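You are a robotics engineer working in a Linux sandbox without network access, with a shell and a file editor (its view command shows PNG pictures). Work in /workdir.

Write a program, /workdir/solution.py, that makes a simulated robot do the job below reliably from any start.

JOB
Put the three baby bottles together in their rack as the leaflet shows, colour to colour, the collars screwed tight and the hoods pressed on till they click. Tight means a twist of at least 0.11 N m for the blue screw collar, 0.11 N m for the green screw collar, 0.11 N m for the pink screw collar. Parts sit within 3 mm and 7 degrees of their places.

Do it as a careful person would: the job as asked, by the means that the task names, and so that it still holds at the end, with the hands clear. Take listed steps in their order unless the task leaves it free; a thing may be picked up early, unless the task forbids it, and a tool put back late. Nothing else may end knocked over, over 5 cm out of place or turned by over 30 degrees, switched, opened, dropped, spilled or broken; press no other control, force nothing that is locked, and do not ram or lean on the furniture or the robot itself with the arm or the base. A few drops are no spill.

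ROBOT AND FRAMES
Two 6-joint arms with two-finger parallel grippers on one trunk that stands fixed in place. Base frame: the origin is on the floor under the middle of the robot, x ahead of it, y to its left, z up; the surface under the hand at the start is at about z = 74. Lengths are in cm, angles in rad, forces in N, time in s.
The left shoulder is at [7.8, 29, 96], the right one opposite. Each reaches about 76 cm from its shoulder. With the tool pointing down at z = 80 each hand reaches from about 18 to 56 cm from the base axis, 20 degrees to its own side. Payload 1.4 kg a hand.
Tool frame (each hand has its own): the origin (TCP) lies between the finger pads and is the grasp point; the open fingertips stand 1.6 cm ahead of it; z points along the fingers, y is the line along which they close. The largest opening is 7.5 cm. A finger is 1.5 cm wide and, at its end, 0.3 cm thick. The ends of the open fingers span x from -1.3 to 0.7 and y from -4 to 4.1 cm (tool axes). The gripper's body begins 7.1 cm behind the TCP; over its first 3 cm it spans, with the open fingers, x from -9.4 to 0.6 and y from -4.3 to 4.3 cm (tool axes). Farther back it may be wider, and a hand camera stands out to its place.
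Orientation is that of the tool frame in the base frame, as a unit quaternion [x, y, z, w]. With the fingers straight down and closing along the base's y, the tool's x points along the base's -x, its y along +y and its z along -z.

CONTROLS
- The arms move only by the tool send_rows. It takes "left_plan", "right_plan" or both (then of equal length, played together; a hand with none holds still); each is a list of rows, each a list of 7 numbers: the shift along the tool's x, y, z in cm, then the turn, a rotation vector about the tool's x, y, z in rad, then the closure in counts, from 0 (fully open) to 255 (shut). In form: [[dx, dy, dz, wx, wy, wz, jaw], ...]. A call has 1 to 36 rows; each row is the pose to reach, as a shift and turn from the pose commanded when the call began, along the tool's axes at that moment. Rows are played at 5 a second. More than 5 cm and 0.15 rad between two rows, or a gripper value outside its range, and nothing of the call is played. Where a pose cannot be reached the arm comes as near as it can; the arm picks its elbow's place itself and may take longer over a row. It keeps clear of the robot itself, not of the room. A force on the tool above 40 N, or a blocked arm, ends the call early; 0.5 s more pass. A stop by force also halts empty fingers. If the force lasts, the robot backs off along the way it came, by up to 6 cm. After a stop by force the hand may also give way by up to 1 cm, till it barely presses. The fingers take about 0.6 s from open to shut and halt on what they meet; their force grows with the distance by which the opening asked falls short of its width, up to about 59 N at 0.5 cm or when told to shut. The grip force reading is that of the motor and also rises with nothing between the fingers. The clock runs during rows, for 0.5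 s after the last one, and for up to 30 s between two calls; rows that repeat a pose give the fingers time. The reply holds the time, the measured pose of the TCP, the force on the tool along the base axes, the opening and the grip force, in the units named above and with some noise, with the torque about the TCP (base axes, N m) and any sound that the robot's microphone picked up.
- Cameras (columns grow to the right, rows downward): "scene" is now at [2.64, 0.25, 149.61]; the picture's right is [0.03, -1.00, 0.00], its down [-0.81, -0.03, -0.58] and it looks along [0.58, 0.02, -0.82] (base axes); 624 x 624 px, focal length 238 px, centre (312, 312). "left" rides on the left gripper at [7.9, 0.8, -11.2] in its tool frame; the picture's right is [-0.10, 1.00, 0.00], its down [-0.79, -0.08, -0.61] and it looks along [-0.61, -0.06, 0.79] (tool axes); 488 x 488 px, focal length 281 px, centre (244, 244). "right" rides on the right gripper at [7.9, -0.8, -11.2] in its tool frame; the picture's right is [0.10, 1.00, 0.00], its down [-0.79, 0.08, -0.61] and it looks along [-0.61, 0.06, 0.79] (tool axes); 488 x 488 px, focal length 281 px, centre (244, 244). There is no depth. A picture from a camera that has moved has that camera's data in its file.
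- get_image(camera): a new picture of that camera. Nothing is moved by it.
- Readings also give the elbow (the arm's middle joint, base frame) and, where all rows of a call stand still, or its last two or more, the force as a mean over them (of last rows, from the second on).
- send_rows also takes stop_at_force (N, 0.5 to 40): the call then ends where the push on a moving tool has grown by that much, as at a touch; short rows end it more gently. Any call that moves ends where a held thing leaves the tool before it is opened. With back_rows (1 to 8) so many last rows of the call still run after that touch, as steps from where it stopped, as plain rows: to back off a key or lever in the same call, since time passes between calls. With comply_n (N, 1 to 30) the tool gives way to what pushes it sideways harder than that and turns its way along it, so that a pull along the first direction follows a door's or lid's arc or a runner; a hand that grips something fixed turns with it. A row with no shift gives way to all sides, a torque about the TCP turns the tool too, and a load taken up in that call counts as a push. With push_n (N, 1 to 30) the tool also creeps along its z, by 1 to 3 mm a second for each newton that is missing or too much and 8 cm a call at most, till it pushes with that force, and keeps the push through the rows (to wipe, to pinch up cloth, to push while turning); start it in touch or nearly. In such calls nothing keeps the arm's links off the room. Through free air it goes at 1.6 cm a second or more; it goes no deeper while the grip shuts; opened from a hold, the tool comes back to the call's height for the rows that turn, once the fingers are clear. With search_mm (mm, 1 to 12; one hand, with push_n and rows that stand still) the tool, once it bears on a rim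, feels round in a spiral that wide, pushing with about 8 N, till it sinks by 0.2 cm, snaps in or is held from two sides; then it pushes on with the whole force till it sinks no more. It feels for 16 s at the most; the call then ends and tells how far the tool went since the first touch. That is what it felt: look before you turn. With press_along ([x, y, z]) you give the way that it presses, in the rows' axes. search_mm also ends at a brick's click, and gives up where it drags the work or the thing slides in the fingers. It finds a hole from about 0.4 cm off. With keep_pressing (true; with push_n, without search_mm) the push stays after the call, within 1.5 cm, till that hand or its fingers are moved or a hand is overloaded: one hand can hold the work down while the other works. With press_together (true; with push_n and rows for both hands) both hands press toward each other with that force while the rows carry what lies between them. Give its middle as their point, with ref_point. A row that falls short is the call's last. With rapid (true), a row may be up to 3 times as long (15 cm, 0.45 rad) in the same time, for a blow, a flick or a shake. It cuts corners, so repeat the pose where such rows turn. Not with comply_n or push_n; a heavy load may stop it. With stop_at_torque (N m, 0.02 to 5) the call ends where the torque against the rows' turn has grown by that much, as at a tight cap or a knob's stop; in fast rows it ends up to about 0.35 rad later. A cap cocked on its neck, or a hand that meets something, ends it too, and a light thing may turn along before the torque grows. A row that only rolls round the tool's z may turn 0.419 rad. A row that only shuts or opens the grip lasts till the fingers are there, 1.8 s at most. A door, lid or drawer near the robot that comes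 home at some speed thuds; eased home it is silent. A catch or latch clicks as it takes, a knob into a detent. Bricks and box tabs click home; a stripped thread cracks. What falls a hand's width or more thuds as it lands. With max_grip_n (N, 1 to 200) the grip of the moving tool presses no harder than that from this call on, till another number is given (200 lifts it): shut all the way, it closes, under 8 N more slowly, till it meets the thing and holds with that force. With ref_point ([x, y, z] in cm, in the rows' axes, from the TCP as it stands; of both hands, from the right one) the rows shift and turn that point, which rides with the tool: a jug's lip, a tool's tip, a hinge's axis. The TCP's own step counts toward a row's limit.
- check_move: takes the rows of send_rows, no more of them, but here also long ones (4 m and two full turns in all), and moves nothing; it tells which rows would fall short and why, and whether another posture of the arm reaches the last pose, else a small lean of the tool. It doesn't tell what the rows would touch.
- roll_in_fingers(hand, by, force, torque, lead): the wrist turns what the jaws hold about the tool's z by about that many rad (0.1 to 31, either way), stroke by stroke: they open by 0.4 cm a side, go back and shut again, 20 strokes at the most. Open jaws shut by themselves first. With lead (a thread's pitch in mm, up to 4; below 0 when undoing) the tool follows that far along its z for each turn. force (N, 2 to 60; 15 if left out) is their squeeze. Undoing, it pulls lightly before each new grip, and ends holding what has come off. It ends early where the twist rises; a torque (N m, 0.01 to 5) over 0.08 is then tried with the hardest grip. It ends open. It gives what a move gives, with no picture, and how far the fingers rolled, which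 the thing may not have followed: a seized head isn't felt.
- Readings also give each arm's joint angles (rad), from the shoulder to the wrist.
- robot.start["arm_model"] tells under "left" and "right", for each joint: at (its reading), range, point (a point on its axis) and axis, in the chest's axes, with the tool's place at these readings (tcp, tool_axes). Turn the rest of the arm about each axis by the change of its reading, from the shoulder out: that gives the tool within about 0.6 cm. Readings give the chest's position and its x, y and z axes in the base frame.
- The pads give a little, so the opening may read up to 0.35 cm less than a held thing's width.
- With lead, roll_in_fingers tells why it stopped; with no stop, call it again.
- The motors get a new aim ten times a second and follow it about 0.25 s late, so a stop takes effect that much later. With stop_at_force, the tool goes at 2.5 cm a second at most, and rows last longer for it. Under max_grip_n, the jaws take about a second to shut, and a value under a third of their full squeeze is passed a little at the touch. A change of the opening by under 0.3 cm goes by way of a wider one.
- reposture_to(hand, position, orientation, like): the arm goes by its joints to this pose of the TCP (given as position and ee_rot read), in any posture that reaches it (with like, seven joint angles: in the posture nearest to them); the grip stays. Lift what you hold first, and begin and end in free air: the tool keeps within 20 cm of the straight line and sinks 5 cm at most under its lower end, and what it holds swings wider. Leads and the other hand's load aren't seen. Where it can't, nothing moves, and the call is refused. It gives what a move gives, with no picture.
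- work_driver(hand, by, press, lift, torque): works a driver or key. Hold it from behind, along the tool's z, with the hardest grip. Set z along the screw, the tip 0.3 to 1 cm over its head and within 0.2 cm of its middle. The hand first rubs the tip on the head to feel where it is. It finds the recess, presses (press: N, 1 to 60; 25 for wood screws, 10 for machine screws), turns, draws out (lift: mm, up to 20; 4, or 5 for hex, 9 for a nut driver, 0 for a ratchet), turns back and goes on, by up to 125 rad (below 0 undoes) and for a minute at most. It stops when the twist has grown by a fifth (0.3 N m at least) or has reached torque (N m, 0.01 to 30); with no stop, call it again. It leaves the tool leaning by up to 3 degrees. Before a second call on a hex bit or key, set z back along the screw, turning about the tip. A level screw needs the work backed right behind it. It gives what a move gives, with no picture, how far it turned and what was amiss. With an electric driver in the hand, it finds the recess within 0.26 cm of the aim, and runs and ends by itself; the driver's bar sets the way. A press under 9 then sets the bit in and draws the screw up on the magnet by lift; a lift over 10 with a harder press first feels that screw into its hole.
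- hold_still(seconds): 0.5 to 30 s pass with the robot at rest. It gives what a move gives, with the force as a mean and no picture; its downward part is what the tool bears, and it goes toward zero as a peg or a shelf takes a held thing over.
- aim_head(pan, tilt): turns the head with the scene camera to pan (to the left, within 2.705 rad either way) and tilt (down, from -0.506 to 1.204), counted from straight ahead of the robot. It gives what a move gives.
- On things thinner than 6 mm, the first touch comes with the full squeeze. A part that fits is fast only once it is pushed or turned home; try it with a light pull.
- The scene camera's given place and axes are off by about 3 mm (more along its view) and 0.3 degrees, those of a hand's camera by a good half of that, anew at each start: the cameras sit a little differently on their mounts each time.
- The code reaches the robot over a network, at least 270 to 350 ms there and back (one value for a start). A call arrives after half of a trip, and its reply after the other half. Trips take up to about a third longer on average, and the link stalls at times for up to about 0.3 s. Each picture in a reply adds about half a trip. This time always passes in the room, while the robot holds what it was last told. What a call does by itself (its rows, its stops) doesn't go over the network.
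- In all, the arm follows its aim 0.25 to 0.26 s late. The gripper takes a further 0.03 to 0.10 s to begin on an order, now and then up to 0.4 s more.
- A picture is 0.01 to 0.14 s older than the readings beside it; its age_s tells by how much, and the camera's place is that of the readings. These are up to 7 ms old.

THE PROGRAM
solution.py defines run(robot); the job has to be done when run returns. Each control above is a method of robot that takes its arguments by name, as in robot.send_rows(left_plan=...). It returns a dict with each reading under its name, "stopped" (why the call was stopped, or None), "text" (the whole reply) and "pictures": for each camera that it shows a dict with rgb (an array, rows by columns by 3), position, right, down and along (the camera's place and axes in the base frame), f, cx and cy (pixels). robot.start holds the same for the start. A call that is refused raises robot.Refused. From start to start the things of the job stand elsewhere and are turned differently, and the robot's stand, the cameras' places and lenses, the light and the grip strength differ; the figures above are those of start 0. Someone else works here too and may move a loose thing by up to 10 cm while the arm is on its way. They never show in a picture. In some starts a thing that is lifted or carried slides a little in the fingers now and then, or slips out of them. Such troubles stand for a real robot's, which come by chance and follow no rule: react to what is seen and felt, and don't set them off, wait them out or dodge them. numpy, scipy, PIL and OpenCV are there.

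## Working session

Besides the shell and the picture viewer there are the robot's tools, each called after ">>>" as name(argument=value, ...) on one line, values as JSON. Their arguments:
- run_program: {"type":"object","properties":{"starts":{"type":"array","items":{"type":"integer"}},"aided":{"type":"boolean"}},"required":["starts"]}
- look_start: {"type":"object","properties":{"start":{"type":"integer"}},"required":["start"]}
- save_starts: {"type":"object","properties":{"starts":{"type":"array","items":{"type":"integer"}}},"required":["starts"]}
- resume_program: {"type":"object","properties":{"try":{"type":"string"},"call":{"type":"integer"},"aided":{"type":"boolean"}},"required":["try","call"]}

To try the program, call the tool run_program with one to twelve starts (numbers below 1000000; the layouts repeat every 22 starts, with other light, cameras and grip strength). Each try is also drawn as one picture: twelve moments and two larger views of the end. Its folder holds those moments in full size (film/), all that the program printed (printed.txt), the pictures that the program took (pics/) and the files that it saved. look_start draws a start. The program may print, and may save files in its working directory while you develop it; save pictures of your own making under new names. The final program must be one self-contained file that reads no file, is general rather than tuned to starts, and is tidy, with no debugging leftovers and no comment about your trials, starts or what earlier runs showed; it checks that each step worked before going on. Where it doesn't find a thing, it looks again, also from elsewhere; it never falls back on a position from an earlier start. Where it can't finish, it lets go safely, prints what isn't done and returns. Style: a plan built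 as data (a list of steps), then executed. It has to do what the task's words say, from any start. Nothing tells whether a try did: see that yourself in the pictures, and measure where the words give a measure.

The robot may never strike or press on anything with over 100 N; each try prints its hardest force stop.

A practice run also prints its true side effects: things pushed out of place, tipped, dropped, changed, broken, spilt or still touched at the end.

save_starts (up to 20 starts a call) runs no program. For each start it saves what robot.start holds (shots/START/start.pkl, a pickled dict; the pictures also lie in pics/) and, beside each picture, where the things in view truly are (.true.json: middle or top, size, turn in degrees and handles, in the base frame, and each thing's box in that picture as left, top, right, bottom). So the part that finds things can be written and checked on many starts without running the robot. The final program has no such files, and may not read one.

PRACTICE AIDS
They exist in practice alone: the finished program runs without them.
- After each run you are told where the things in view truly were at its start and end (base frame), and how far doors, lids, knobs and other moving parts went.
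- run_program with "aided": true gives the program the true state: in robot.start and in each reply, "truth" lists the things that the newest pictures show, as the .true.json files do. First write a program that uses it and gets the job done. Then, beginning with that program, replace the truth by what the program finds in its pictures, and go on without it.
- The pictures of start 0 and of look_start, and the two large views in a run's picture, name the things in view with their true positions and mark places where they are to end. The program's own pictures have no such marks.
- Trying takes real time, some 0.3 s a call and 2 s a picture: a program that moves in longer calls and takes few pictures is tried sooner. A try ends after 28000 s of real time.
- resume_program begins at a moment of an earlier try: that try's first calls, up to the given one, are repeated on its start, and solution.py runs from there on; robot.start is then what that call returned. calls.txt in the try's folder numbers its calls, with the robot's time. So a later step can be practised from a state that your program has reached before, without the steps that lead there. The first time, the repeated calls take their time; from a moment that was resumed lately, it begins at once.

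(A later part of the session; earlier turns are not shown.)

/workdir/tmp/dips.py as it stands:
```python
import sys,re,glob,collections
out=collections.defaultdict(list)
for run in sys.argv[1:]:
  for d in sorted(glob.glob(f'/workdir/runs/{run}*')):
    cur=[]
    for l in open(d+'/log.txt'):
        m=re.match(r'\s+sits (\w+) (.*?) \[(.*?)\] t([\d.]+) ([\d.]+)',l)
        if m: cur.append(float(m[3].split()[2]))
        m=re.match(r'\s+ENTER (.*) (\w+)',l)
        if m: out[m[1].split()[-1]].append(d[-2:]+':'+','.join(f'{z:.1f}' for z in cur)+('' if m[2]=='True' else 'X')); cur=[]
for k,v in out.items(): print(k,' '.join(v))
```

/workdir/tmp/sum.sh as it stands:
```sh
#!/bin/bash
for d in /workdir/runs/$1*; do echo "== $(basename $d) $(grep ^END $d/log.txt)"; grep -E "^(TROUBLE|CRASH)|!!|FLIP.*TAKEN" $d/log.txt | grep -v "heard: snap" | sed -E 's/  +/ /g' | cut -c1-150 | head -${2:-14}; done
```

>>> run_program(starts=[44,46,49,51,77,40,85,59,61,64,52], aided=true)

```text
start 44: the program ran to its end; ended at 1416 s after 761 calls; force stops 0; side effects: none; picture: runs/042_start44/film.png
truly, at the start (base frame, cm): blue baby bottle middle [49.2, 46.8, 78.9], turned -101.0 degrees; vent tube middle [47.9, 34.0, 76.1], turned 148.0 degrees; vent insert middle [42.9, 20.3, 75.7], turned 146.0 degrees; bottle teat middle [45.8, -20.5, 77.1], turned -33.0 degrees; green baby bottle middle [76.5, 29.5, 78.9], turned -33.0 degrees; vent tube middle [36.0, 36.6, 76.0], turned 159.0 degrees; vent insert middle [35.5, 19.9, 75.7], turned 39.0 degrees; bottle teat middle [36.2, -40.1, 77.1], turned 78.0 degrees; pink baby bottle middle [37.7, -3.5, 78.9], turned -147.0 degrees; vent tube middle [33.4, 42.5, 75.3], turned 111.0 degrees; vent insert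 middle [53.8, 26.1, 75.7], turned 56.0 degrees; bottle teat middle [62.0, -7.3, 76.3], turned 125.0 degrees; blue screw collar middle [45.6, -51.4, 75.3], turned 6.0 degrees; blue teat hood middle [45.3, -41.1, 77.2], turned -123.0 degrees; green screw collar middle [46.6, -31.8, 76.1], turned 138.0 degrees; green teat hood middle [62.2, -35.2, 77.2], turned -79.0 degrees
truly, at the end (base frame, cm): blue baby bottle middle [51.5, 7.2, 79.7], turned 0.0 degrees; vent tube middle [51.5, 7.1, 81.3], turned -159.0 degrees; bottle teat middle [51.4, -2.2, 87.1], turned -168.0 degrees; green baby bottle middle [51.4, -2.2, 79.7], turned -144.0 degrees; vent tube middle [51.4, -11.5, 81.3], turned 156.0 degrees; bottle teat middle [51.4, -11.5, 87.1], turned -96.0 degrees; pink baby bottle middle [51.4, -11.4, 79.7], turned -14.0 degrees; vent tube middle [51.4, -2.2, 81.3], turned -91.0 degrees; bottle teat middle [51.5, 7.1, 87.1], turned -98.0 degrees; blue screw collar middle [51.5, 7.2, 84.8], turned -155.0 degrees; blue teat hood middle [51.5, 7.2, 87.8], turned -75.0 degrees; green screw collar middle [51.4, -2.2, 84.8], turned 16.0 degrees; green teat hood middle [51.4, -2.2, 87.8], turned -43.0 degrees; pink screw collar middle [51.4, -11.4, 84.8], turned -151.0 degrees; pink teat hood middle [51.4, -11.4, 87.8], turned -40.0 degrees; bottle board middle [46.8, 27.3, 76.4], turned -89.0 degrees

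start 46: the program ran to its end; ended at 1332 s after 741 calls; force stops 0; side effects: none; picture: runs/042_start46/film.png
truly, at the start (base frame, cm): blue baby bottle middle [33.5, 28.1, 79.7], turned -83.0 degrees; vent tube middle [40.3, 9.0, 75.3], turned -8.0 degrees; vent insert middle [38.2, -8.8, 74.9], turned 93.0 degrees; bottle teat middle [32.9, -1.2, 76.3], turned -36.0 degrees; green baby bottle middle [44.1, 22.9, 79.7], turned 26.0 degrees; vent tube middle [35.6, 37.3, 75.9], turned -81.0 degrees; vent insert middle [59.7, 48.9, 74.9], turned 147.0 degrees; bottle teat middle [36.8, -15.4, 76.3], turned 115.0 degrees; pink baby bottle middle [55.3, 36.5, 79.7], turned -159.0 degrees; vent tube middle [60.2, 27.5, 76.1], turned 23.0 degrees; vent insert middle [50.6, 20.3, 75.7], turned -75.0 degrees; bottle teat middle [74.4, -44.9, 76.3], turned -144.0 degrees; blue screw collar middle [49.5, -31.6, 76.1], turned 52.0 degrees; blue teat hood middle [47.7, -22.7, 77.2], turned -73.0 degrees; green screw collar middle [42.1, -30.2, 76.1], turned 2.0 degrees; pink screw collar middle [39.5, -43.8, 76.1], turned -165.0 degrees
truly, at the end (base frame, cm): blue baby bottle middle [51.6, 7.1, 79.7], turned 36.0 degrees; vent tube middle [51.6, 7.1, 81.3], turned -146.0 degrees; bottle teat middle [51.6, 7.2, 87.1], turned 128.0 degrees; green baby bottle middle [51.4, -2.1, 79.7], turned 168.0 degrees; vent tube middle [51.4, -2.0, 81.3], turned -70.0 degrees; bottle teat middle [51.4, -2.1, 87.1], turned -72.0 degrees; pink baby bottle middle [51.4, -11.3, 79.7], turned -75.0 degrees; vent tube middle [51.5, -11.3, 81.3], turned -146.0 degrees; blue screw collar middle [51.6, 7.1, 84.8], turned -132.0 degrees; blue teat hood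 middle [51.6, 7.1, 87.8], turned -56.0 degrees; green screw collar middle [51.4, -2.1, 84.8], turned -159.0 degrees; green teat hood middle [51.4, -2.1, 87.8], turned 133.0 degrees; pink screw collar middle [51.4, -11.3, 84.8], turned 32.0 degrees; pink teat hood middle [51.4, -11.3, 87.8], turned 151.0 degrees

start 49: the program ran to its end; ended at 1764 s after 926 calls; force stops 0; side effects: none; picture: runs/042_start49/film.png
truly, at the start (base frame, cm): blue baby bottle middle [78.3, 26.2, 78.9], turned 21.0 degrees; vent insert middle [43.2, -5.3, 74.9], turned -65.0 degrees; bottle teat middle [32.7, -51.8, 76.7], turned -96.0 degrees; green baby bottle middle [59.9, 45.5, 78.9], turned 74.0 degrees; vent tube middle [38.4, 9.7, 75.7], turned -52.0 degrees; vent insert middle [31.2, 16.6, 74.9], turned -35.0 degrees; bottle teat middle [45.0, -27.3, 77.1], turned 149.0 degrees; pink baby bottle middle [47.5, 49.3, 78.9], turned 110.0 degrees; vent tube middle [55.1, 11.5, 75.7], turned 127.0 degrees; vent insert middle [44.3, 14.3, 75.7], turned -45.0 degrees; bottle teat middle [31.5, -37.1, 76.8], turned 69.0 degrees; blue screw collar middle [46.5, -36.4, 76.1], turned 21.0 degrees; blue teat hood middle [53.0, -51.9, 76.8], turned -105.0 degrees; green screw collar middle [57.6, -39.3, 76.1], turned 176.0 degrees; green teat hood middle [74.4, -54.1, 76.4], turned -105.0 degrees; pink screw collar middle [40.5, -48.4, 76.1], turned 156.0 degrees
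truly, at the end (base frame, cm): blue baby bottle middle [51.8, 2.2, 79.7], turned -119.0 degrees; vent tube middle [51.6, -16.3, 81.3], turned -123.0 degrees; green baby bottle middle [51.6, -7.1, 79.7], turned 13.0 degrees; vent tube middle [51.9, 2.2, 81.3], turned -83.0 degrees; pink baby bottle middle [51.6, -16.3, 79.7], turned -151.0 degrees; vent tube middle [51.7, -7.1, 81.3], turned 83.0 degrees; blue screw collar middle [51.8, 2.2, 84.8], turned -84.0 degrees; blue teat hood middle [51.8, 2.2, 87.8], turned -6.0 degrees; green screw collar middle [51.6, -7.1, 84.8], turned -147.0 degrees; green teat hood middle [51.6, -7.1, 87.8], turned -15.0 degrees; pink screw collar middle [51.6, -16.3, 84.8], turned -32.0 degrees; pink teat hood middle [51.6, -16.3, 87.8], turned -55.0 degrees
screw collar (green): the green collar does not come tight
seat hood (green): the way is out of reach

start 51: the program ran to its end; ended at 1114 s after 585 calls; force stops 0; side effects: none; picture: runs/042_start51/film.png
truly, at the start (base frame, cm): blue baby bottle middle [46.8, 35.3, 79.7], turned -40.0 degrees; vent tube middle [59.4, 14.8, 75.7], turned 13.0 degrees; vent insert middle [31.5, -1.2, 74.9], turned -134.0 degrees; bottle teat middle [38.2, -5.5, 76.3], turned -87.0 degrees; vent tube middle [34.0, 22.7, 75.7], turned 139.0 degrees; vent insert middle [62.3, 44.6, 74.9], turned 82.0 degrees; pink baby bottle middle [52.4, 18.0, 79.7], turned 157.0 degrees; vent tube middle [37.3, 3.5, 75.3], turned 165.0 degrees; vent insert middle [43.9, 16.3, 75.7], turned -34.0 degrees; bottle teat middle [36.8, -12.6, 76.3], turned -11.0 degrees; blue screw collar middle [45.4, -45.8, 75.9], turned 6.0 degrees; blue teat hood middle [54.0, -24.8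, 77.2], turned 153.0 degrees; green screw collar middle [78.7, -45.0, 75.3], turned -97.0 degrees; green teat hood middle [38.6, -30.2, 77.2], turned 151.0 degrees; pink screw collar middle [34.5, -19.7, 75.8], turned -51.0 degrees; pink teat hood middle [31.3, -39.0, 76.8], turned 40.0 degrees
truly, at the end (base frame, cm): blue baby bottle middle [51.4, 7.0, 79.7], turned 102.0 degrees; vent tube middle [51.4, -11.4, 81.3], turned -139.0 degrees; bottle teat middle [51.4, 7.0, 87.1], turned 102.0 degrees; green baby bottle middle [51.5, -2.3, 79.7], turned -128.0 degrees; vent tube middle [51.4, 7.0, 81.3], turned -139.0 degrees; vent insert middle [73.9, 50.8, 74.9], turned -24.0 degrees; bottle teat middle [68.7, -56.6, 76.3], turned 19.0 degrees; pink baby bottle middle [51.4, -11.4, 79.7], turned -80.0 degrees; vent tube middle [51.5, -2.3, 81.3], turned 39.0 degrees; blue screw collar middle [51.4, 7.0, 84.8], turned -72.0 degrees; blue teat hood middle [51.4, 7.0, 87.8], turned -162.0 degrees; green screw collar middle [78.7, -45.0, 75.3], turned -97.0 degrees; green teat hood middle [38.6, -30.2, 77.2], turned 151.0 degrees; pink screw collar middle [51.4, -11.4, 84.8], turned 21.0 degrees; pink teat hood middle [51.4, -11.4, 87.8], turned 101.0 degrees
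seat insert (green): the fingers missed the insert
seat insert (green): the fingers missed the insert
seat insert (green): no grip takes the insert to its seat
seat insert (green): no grip takes the insert to its seat
seat insert (green): no grip takes the insert to its seat
seat insert (green): no grip takes the insert to its seat
not done: seat insert (green)
not done: seat teat (green)
not done: seat collar (green)
not done: screw collar (green)
not done: seat hood (green)
not done: press hood (green)

start 77: the program ran to its end; ended at 1383 s after 736 calls; force stops 0; side effects: none; picture: runs/042_start77/film.png
truly, at the start (base frame, cm): blue baby bottle middle [67.0, 19.2, 76.5], turned -93.0 degrees; vent tube middle [58.9, 34.5, 75.3], turned -88.0 degrees; vent insert middle [50.6, 27.8, 75.7], turned 120.0 degrees; bottle teat middle [36.5, -44.1, 77.1], turned -137.0 degrees; green baby bottle middle [58.1, -3.4, 78.9], turned -114.0 degrees; vent tube middle [32.4, -11.1, 75.3], turned 105.0 degrees; vent insert middle [28.9, 35.1, 74.9], turned 169.0 degrees; bottle teat middle [45.8, -59.3, 76.3], turned -92.0 degrees; pink baby bottle middle [50.8, 10.5, 79.7], turned 100.0 degrees; vent tube middle [33.8, 22.2, 76.1], turned -126.0 degrees; vent insert middle [57.4, 13.1, 75.7], turned 118.0 degrees; bottle teat middle [45.6, -48.0, 77.1], turned 104.0 degrees; blue screw collar middle [35.9, -33.1, 76.1], turned -1.0 degrees; blue teat hood middle [34.7, -19.7, 76.4], turned -169.0 degrees; green screw collar middle [54.8, -63.5, 75.3], turned 33.0 degrees; green teat hood middle [37.2, -58.6, 76.4], turned 106.0 degrees
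truly, at the end (base frame, cm): blue baby bottle middle [46.1, -2.9, 79.7], turned -26.0 degrees; vent tube middle [46.1, -2.9, 81.3], turned 142.0 degrees; green baby bottle middle [46.1, -12.2, 79.7], turned 18.0 degrees; vent tube middle [46.1, -21.5, 81.3], turned -140.0 degrees; vent insert middle [46.1, -21.5, 85.8], turned 140.0 degrees; pink baby bottle middle [46.1, -21.5, 79.7], turned -156.0 degrees; vent tube middle [46.1, -12.3, 81.3], turned 165.0 degrees; vent insert middle [46.1, -12.3, 85.8], turned -123.0 degrees; blue screw collar middle [46.1, -2.9, 84.8], turned 175.0 degrees; blue teat hood middle [46.1, -2.9, 87.8], turned -146.0 degrees; green screw collar middle [46.1, -12.2, 84.8], turned -132.0 degrees; green teat hood middle [46.1, -12.2, 87.8], turned 171.0 degrees; pink screw collar middle [46.1, -21.5, 84.8], turned -158.0 degrees; pink teat hood middle [46.1, -21.5, 87.8], turned 135.0 degrees

start 40: the program ran to its end; ended at 1017 s after 520 calls; force stops 0; side effects: none; picture: runs/042_start40/film.png
truly, at the start (base frame, cm): blue baby bottle middle [46.1, 29.8, 79.7], turned -45.0 degrees; vent tube middle [35.2, 37.2, 76.1], turned 170.0 degrees; vent insert middle [37.9, -6.6, 74.9], turned -165.0 degrees; bottle teat middle [50.0, -50.1, 76.3], turned -82.0 degrees; green baby bottle middle [58.7, 28.8, 79.7], turned -1.0 degrees; vent tube middle [37.1, 21.5, 75.7], turned 20.0 degrees; vent insert middle [38.1, 3.0, 74.9], turned 180.0 degrees; bottle teat middle [55.8, -17.7, 77.1], turned -67.0 degrees; pink baby bottle middle [53.7, 57.4, 78.9], turned 4.0 degrees; vent tube middle [52.9, 20.2, 76.1], turned -173.0 degrees; vent insert middle [32.9, 5.1, 74.9], turned 16.0 degrees;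 bottle teat middle [35.5, -42.1, 76.7], turned -81.0 degrees; blue screw collar middle [48.4, -25.8, 76.1], turned 16.0 degrees; blue teat hood middle [50.2, -37.8, 77.2], turned -147.0 degrees; green screw collar middle [32.2, -27.7, 75.9], turned 156.0 degrees; green teat hood middle [80.7, -20.8, 76.4], turned 12.0 degrees
truly, at the end (base frame, cm): blue baby bottle middle [51.4, 12.1, 79.7], turned 75.0 degrees; vent tube middle [51.4, 12.1, 81.3], turned -165.0 degrees; bottle teat middle [50.0, -50.1, 76.3], turned -82.0 degrees; green baby bottle middle [70.3, 16.8, 76.5], turned -11.0 degrees; vent tube middle [51.2, -6.2, 81.3], turned -119.0 degrees; vent insert middle [38.1, 3.0, 74.9], turned 180.0 degrees; pink baby bottle middle [51.2, -6.3, 79.7], turned 120.0 degrees; vent tube middle [48.1, 14.6, 75.6], turned -80.0 degrees; blue screw collar middle [51.4, 12.1, 84.8], turned -146.0 degrees; blue teat hood middle [51.4, 12.1, 87.8], turned -100.0 degrees; green screw collar middle [32.2, -27.7, 75.9], turned 156.0 degrees; green teat hood middle [80.7, -20.8, 76.4], turned 12.0 degrees; pink screw collar middle [51.2, -6.3, 84.8], turned -69.0 degrees; pink teat hood middle [51.2, -6.3, 87.8], turned 124.0 degrees
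seat bottle (green): the green bottle is not where it was
seat bottle (green): no grip takes the green bottle to its seat
seat bottle (green): no grip takes the green bottle to its seat
seat bottle (green): no grip takes the green bottle to its seat
seat bottle (green): no grip takes the green bottle to its seat
seat bottle (green): no grip takes the green bottle to its seat
not done: seat bottle (green)
not done: seat tube (green)
not done: seat insert (green)
not done: seat teat (green)
not done: seat collar (green)
not done: screw collar (green)
not done: seat hood (green)
not done: press hood (green)

start 85: the program ran to its end; ended at 1407 s after 769 calls; force stops 0; side effects: none; picture: runs/042_start85/film.png
truly, at the start (base frame, cm): blue baby bottle middle [40.2, 12.3, 78.9], turned 145.0 degrees; vent tube middle [39.3, 6.4, 75.3], turned 15.0 degrees; vent insert middle [61.4, 12.8, 74.9], turned -46.0 degrees; bottle teat middle [59.7, -4.6, 76.3], turned -10.0 degrees; green baby bottle middle [54.4, 43.6, 79.7], turned 24.0 degrees; vent tube middle [33.5, 42.2, 75.7], turned -37.0 degrees; vent insert middle [42.8, 19.8, 74.9], turned 76.0 degrees; bottle teat middle [37.4, -9.4, 76.3], turned -110.0 degrees; pink baby bottle middle [52.1, 52.4, 78.9], turned -30.0 degrees; vent tube middle [48.3, 20.4, 76.1], turned 168.0 degrees; bottle teat middle [61.1, 3.5, 76.3], turned -32.0 degrees; blue screw collar middle [56.1, -37.8, 76.1], turned -115.0 degrees; blue teat hood middle [79.2, -38.6, 76.4], turned 152.0 degrees; green screw collar middle [34.6, -19.6, 76.1], turned -42.0 degrees; green teat hood middle [48.4, -18.0, 77.2], turned -30.0 degrees; pink screw collar middle [45.4, -41.9, 75.7], turned 137.0 degrees
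truly, at the end (base frame, cm): blue baby bottle middle [51.6, 12.1, 79.7], turned -75.0 degrees; vent tube middle [51.5, 3.0, 81.3], turned -135.0 degrees; green baby bottle middle [51.5, 2.9, 79.7], turned 168.0 degrees; vent tube middle [51.6, 12.2, 81.3], turned 148.0 degrees; pink baby bottle middle [51.4, -6.2, 79.7], turned 59.0 degrees; vent tube middle [51.4, -6.2, 81.3], turned -127.0 degrees; blue screw collar middle [51.6, 12.1, 84.8], turned 139.0 degrees; blue teat hood middle [51.6, 12.1, 87.8], turned -166.0 degrees; green screw collar middle [51.5, 2.9, 84.8], turned 163.0 degrees; green teat hood middle [51.5, 2.9, 87.8], turned -6.0 degrees; pink screw collar middle [51.4, -6.2, 84.8], turned -100.0 degrees; pink teat hood middle [51.4, -6.2, 87.8], turned -9.0 degrees

start 59: the program ran to its end; ended at 1459 s after 772 calls; force stops 0; side effects: none; picture: runs/042_start59/film.png
truly, at the start (base frame, cm): blue baby bottle middle [42.9, 41.3, 78.9], turned 114.0 degrees; vent tube middle [32.4, 24.9, 75.7], turned -22.0 degrees; vent insert middle [40.6, 26.2, 75.7], turned -88.0 degrees; bottle teat middle [40.5, -18.2, 76.3], turned -163.0 degrees; green baby bottle middle [71.7, 27.5, 76.5], turned -99.0 degrees; vent tube middle [34.2, -0.5, 75.3], turned 52.0 degrees; vent insert middle [44.1, 9.9, 74.9], turned -95.0 degrees; bottle teat middle [37.7, -8.4, 76.3], turned 178.0 degrees; vent tube middle [53.0, 23.9, 76.1], turned -5.0 degrees; vent insert middle [50.8, 17.1, 75.7], turned 176.0 degrees; bottle teat middle [67.0, -53.6, 76.3], turned 85.0 degrees; blue screw collar middle [60.9, -27.7, 76.1], turned -76.0 degrees; blue teat hood middle [50.0, -43.4, 77.2], turned -77.0 degrees; green screw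 collar middle [70.9, -36.3, 75.3], turned -14.0 degrees; green teat hood middle [38.7, -50.9, 77.0], turned 13.0 degrees; pink screw collar middle [50.2, -30.7, 76.1], turned -61.0 degrees
truly, at the end (base frame, cm): blue baby bottle middle [51.5, 2.2, 79.7], turned -88.0 degrees; vent tube middle [51.5, 2.2, 81.3], turned -24.0 degrees; green baby bottle middle [51.4, -7.2, 79.7], turned 50.0 degrees; vent tube middle [51.3, -7.2, 81.3], turned -74.0 degrees; pink baby bottle middle [51.5, -16.3, 79.7], turned 171.0 degrees; vent tube middle [51.4, -16.4, 81.3], turned -33.0 degrees; blue screw collar middle [51.5, 2.2, 84.8], turned 103.0 degrees; blue teat hood middle [51.5, 2.2, 87.8], turned -23.0 degrees; green screw collar middle [51.4, -7.2, 84.8], turned -171.0 degrees; green teat hood middle [51.4, -7.2, 87.8], turned 120.0 degrees; pink screw collar middle [51.5, -16.3, 84.8], turned 96.0 degrees; pink teat hood middle [51.5, -16.3, 87.8], turned -81.0 degrees

start 61: the program ran to its end; ended at 1397 s after 723 calls; force stops 0; side effects: none; picture: runs/042_start61/film.png
truly, at the start (base frame, cm): blue baby bottle middle [28.5, 26.9, 79.7], turned -75.0 degrees; vent tube middle [25.1, -3.6, 74.8], turned 112.0 degrees; vent insert middle [44.8, 16.0, 75.7], turned -168.0 degrees; bottle teat middle [29.3, -31.7, 77.1], turned 156.0 degrees; green baby bottle middle [69.5, 49.0, 78.9], turned -89.0 degrees; vent tube middle [33.3, 15.4, 76.1], turned -4.0 degrees; vent insert middle [38.5, 14.2, 75.7], turned -53.0 degrees; bottle teat middle [49.7, -43.1, 77.1], turned 78.0 degrees; pink baby bottle middle [33.2, 41.3, 76.5], turned 0.0 degrees; vent tube middle [47.4, 22.6, 76.1], turned 17.0 degrees; vent insert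 middle [54.8, 39.5, 74.9], turned -149.0 degrees; bottle teat middle [54.4, -58.2, 76.3], turned 141.0 degrees; blue screw collar middle [67.8, -49.5, 75.3], turned -22.0 degrees; blue teat hood middle [31.3, -55.1, 76.4], turned 149.0 degrees; green screw collar middle [33.7, -41.1, 76.1], turned 86.0 degrees; green teat hood middle [53.6, -31.9, 77.2], turned 152.0 degrees
truly, at the end (base frame, cm): blue baby bottle middle [46.4, 2.0, 79.7], turned 54.0 degrees; vent tube middle [46.3, 2.0, 81.3], turned -70.0 degrees; green baby bottle middle [46.3, -7.1, 79.7], turned 3.0 degrees; vent tube middle [46.3, -7.2, 81.3], turned 103.0 degrees; pink baby bottle middle [46.2, -16.5, 79.7], turned 80.0 degrees; vent tube middle [46.2, -16.4, 81.3], turned 130.0 degrees; blue screw collar middle [46.4, 2.0, 84.8], turned 180.0 degrees; blue teat hood middle [46.4, 2.0, 87.8], turned -125.0 degrees; green screw collar middle [46.3, -7.1, 84.8], turned -89.0 degrees; green teat hood middle [46.3, -7.1, 87.8], turned -166.0 degrees; pink screw collar middle [46.2, -16.5, 84.8], turned -8.0 degrees; pink teat hood middle [46.2, -16.5, 87.8], turned -11.0 degrees; bottle board middle [42.0, 22.4, 76.4], turned -90.0 degrees; teat board middle [43.5, -36.7, 74.4], turned -94.0 degrees

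start 64: the program ran to its end; ended at 1459 s after 772 calls; force stops 0; side effects: none; picture: runs/042_start64/film.png
truly, at the start (base frame, cm): blue baby bottle middle [54.8, 21.8, 79.7], turned -19.0 degrees; vent tube middle [37.1, 48.7, 75.6], turned -131.0 degrees; vent insert middle [53.3, 28.3, 75.7], turned 92.0 degrees; bottle teat middle [32.1, -41.2, 76.7], turned -97.0 degrees; green baby bottle middle [42.0, 24.6, 79.7], turned 28.0 degrees; vent tube middle [40.1, 2.9, 75.3], turned 158.0 degrees; vent insert middle [48.4, 51.4, 74.9], turned -85.0 degrees; bottle teat middle [33.2, -4.7, 76.3], turned 52.0 degrees; pink baby bottle middle [71.0, 38.8, 76.5], turned -91.0 degrees; vent tube middle [35.0, 22.3, 75.7], turned -23.0 degrees; vent insert middle [40.2, 11.8, 74.9], turned 0.0 degrees; bottle teat middle [39.2, -35.9, 77.1], turned -47.0 degrees; blue screw collar middle [47.5, -17.7, 76.1], turned -1.0 degrees; blue teat hood middle [49.9, -38.3, 77.2], turned -134.0 degrees; green screw collar middle [62.3, -11.1, 75.3], turned -139.0 degrees; green teat hood middle [39.7, -25.8, 77.2], turned -85.0 degrees
truly, at the end (base frame, cm): blue baby bottle middle [51.6, 12.0, 79.7], turned 107.0 degrees; vent tube middle [51.3, -6.4, 81.3], turned -114.0 degrees; green baby bottle middle [51.5, 2.9, 79.7], turned 52.0 degrees; pink baby bottle middle [51.4, -6.4, 79.7], turned 105.0 degrees; vent tube middle [51.5, 2.9, 81.3], turned 109.0 degrees; blue screw collar middle [51.6, 12.0, 84.8], turned 167.0 degrees; blue teat hood middle [51.6, 12.0, 87.8], turned -87.0 degrees; green screw collar middle [51.5, 2.9, 84.8], turned -77.0 degrees; green teat hood middle [51.5, 2.9, 87.8], turned -54.0 degrees; pink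 screw collar middle [51.4, -6.4, 84.8], turned -19.0 degrees; pink teat hood middle [51.4, -6.4, 87.8], turned 61.0 degrees

start 52: the program ran to its end; ended at 1566 s after 858 calls; force stops 0; side effects: none; picture: runs/042_start52/film.png
truly, at the start (base frame, cm): blue baby bottle middle [41.1, 51.2, 79.7], turned 47.0 degrees; vent tube middle [63.3, 38.2, 75.7], turned -26.0 degrees; vent insert middle [35.6, 17.9, 74.9], turned -32.0 degrees; bottle teat middle [39.5, 10.9, 76.3], turned 167.0 degrees; green baby bottle middle [61.7, 22.0, 78.9], turned 100.0 degrees; vent tube middle [30.4, 35.9, 75.3], turned 1.0 degrees; bottle teat middle [42.5, -28.7, 77.1], turned 44.0 degrees; pink baby bottle middle [47.9, 31.8, 79.7], turned -77.0 degrees; vent tube middle [40.0, 31.9, 76.1], turned -81.0 degrees; vent insert middle [42.2, 21.0, 74.9], turned 97.0 degrees; bottle teat middle [51.4, -22.4, 77.1], turned 172.0 degrees; blue screw collar middle [48.6, -49.8, 75.3], turned 0.0 degrees; blue teat hood middle [46.7, -40.6, 76.4], turned -141.0 degrees; green screw collar middle [31.9, -18.2, 75.8], turned 62.0 degrees; green teat hood middle [40.5, -8.8, 76.9], turned -2.0 degrees; pink screw collar middle [41.6, 2.9, 75.3], turned 177.0 degrees
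truly, at the end (base frame, cm): blue baby bottle middle [51.4, 17.1, 79.7], turned 133.0 degrees; vent tube middle [51.6, 7.9, 81.3], turned -47.0 degrees; green baby bottle middle [51.5, 7.9, 79.7], turned -109.0 degrees; vent tube middle [51.4, -1.4, 81.3], turned -17.0 degrees; pink baby bottle middle [51.4, -1.3, 79.7], turned 75.0 degrees; bottle teat middle [51.4, -1.4, 87.1], turned 31.0 degrees; blue screw collar middle [51.4, 17.1, 84.8], turned -148.0 degrees; blue teat hood middle [51.4, 17.1, 87.8], turned -80.0 degrees; green screw collar middle [51.5, 7.9, 84.8], turned -122.0 degrees; green teat hood middle [51.5, 7.9, 87.8], turned 40.0 degrees; pink screw collar middle [51.4, -1.3, 84.8], turned -3.0 degrees; pink teat hood middle [51.4, -1.3, 87.8], turned 26.0 degrees
seat insert (pink): the insert does not go into its seat
```

```bash
cd /workdir; bash tmp/sum.sh 042 8; python3 tmp/dips.py 042 | cut -c1-900
```

```text
== 042_start40 END t=1016.6 cpu=125 MB 565
TROUBLE seat bottle green the green bottle is not where it was
TROUBLE seat bottle green no grip takes the green bottle to its seat
TROUBLE seat bottle green no grip takes the green bottle to its seat
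TROUBLE seat bottle green no grip takes the green bottle to its seat
TROUBLE seat bottle green no grip takes the green bottle to its seat
TROUBLE seat bottle green no grip takes the green bottle to its seat
== 042_start44 END t=1416.2 cpu=139 MB 393
== 042_start46 END t=1331.9 cpu=113 MB 376
== 042_start49 END t=1764.0 cpu=134 MB 387
TROUBLE screw collar green the green collar does not come tight
TROUBLE seat hood green the way is out of reach
== 042_start51 END t=1114.2 cpu=108 MB 382
TROUBLE seat insert green the fingers missed the insert
 #253 t=455.1 !! stopped in row 1 (left hand): the held thing left the tool; the commanded pose is now the measured one stopped in row 1 (left hand): 
TROUBLE seat insert green the fingers missed the insert
TROUBLE seat insert green no grip takes the insert to its seat
TROUBLE seat insert green no grip takes the insert to its seat
TROUBLE seat insert green no grip takes the insert to its seat
TROUBLE seat insert green no grip takes the insert to its seat
== 042_start52 END t=1566.1 cpu=153 MB 370
TROUBLE seat insert pink the insert does not go into its seat
== 042_start59 END t=1459.2 cpu=155 MB 381
== 042_start61 END t=1396.6 cpu=154 MB 552
== 042_start64 END t=1458.9 cpu=142 MB 386
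== 042_start77 END t=1382.9 cpu=127 MB 375
== 042_start85 END t=1407.2 cpu=132 MB 382
bottle 40:0.8 40:1.6,-0.2 44:0.9 44:1.2 44:1.1 46:1.1 46:1.0 46:1.2 49:1.2 49:1.8,0.2 49:1.6 51:1.7,-0.1 51:1.6 51:1.1 52:1.8,0.1 52:1.3 52:1.2 59:0.7 59:1.6 59:1.3 61:0.9 61:1.4 61:1.1 64:1.2 64:1.5 64:1.4 77:1.1 77:1.5 77:1.4 85:1.6 85:1.5 85:1.5
tube 40:1.5 40:1.4 44:1.4 44:1.7 44:1.7 46:1.3 46:1.6 46:1.2 49:1.0 49:1.1 49:1.5 51:1.4 51:1.2 51:1.2 52:1.4 52:1.5 52:1.2 59:1.4 59:1.3 59:1.8 61:1.4 61:1.3 61:1.6 64:1.3 64:1.4 64:1.3 77:1.7 77:1.3 77:1.8 85:1.1 85:1.2 85:1.5
insert 40:-0.0 40:0.0 44:0.1 44:0.9,0.2 44:0.6,0.6,1.0,0.6,0.6,1.0,0.6,0.6,0.5 46:0.1 46:0.1 46:0.8,-0.1 49:0.1 49:0.7,-0.0 49:0.1 51:0.1 51:0.1 52:0.1 52:0.2 52:0.5,0.6,0.5,0.6,0.5,0.6,0.5,0.6,0.6,0.6,0.5,0.6,0.5,0.6,1.0,1.1X 52:0.0 59:0.1 59:0.1 59:0.2 61:0.1 61:0.1 61:0.1 64:0.0 64:0.8,-0.1 64:0.2 77:1.1,1.1,0.2 77:0.2 77:0.2 85:0.5,0.1 85:0.1 85:0.1
teat 40:0.9,-0.0 40:0.9,0.0 44:1.0,-0.0 44:1.5,-0.0 44:1.0,-0.1 46:0.9,0.0 46:0.9,0.0 46:1.0,-0.0 49:1.0,-0.0 49:0.9,-0.1 49:0.9,0.0 51:1.0,-0.0 51:0.7,0.1 52:1.0,0.0 52:0.9,0.0 52:0.9,0.0 59:0.9,-0.0 59:0.9,-0.1 59:0.9,0.1 61:1.0,-0.1 61:0.9,0.0 61:1.0,0.0 64:1.1,0.1 64:0.3 64:0.7,0.0 77:1.5,-0.2 77:1.0,0.1 77:0.9,-0.0 85:1.7,-0.1 85:0.9,0.0 85:0.9,-0.0
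collar 40:0.8,0.1 40:1.0,0.1 44:1.0,0.1 44:0.7,0.0 44:1.5,0.1 46:0.7,0.0 46:0.9,0.0 46:0.6,0.1 49:1.4,0.1 49:1.1,0.1 49:0.8,-0.0 51:1.1,0.0 51:1.6,0.1 52:0.6,0.1 52:1.3,0.1 52:0.7,0.1 59:1.0,0.1 59:0.7,0.1 59:0.8,0.1 61:0.9,0.0 61:1.6,0.1 61:0.6,0.2 64:1.2,0.1 64:0.9,0.1 64:1.1,0.8,1.7X 64:1.1,0.1 77:1.3,0.1 77:0.8,0.1 77:1.0,0.1 85:1.2,0.1 85:0.7,0.1 85:0.9,0.1
hood 40:0.2 40:0.2 44:0.7 44:0.2 44:0.1 46:0.8,0.8,0.7 46:0.1 46:0.2 49:0.9,0.9,0.9,0.9,0.3 49:0.2 49:0.7,0.6,0.6,0.5,0.6,0.6,0.6,0.6,0.6,0.5,0.0 51:0.5 51: 52:0.8,0.8 52:0.8,0.8 52:0.1 59:0.2 59:0.3 59:0.2 61:0.2 61:0.3 61:0.2 64:0.7 64:0.2 64:0.1 77:0.1 77:-0.0 77:0.2 85:0.2 85:0.8,0.8,0.6 85:0.1
```

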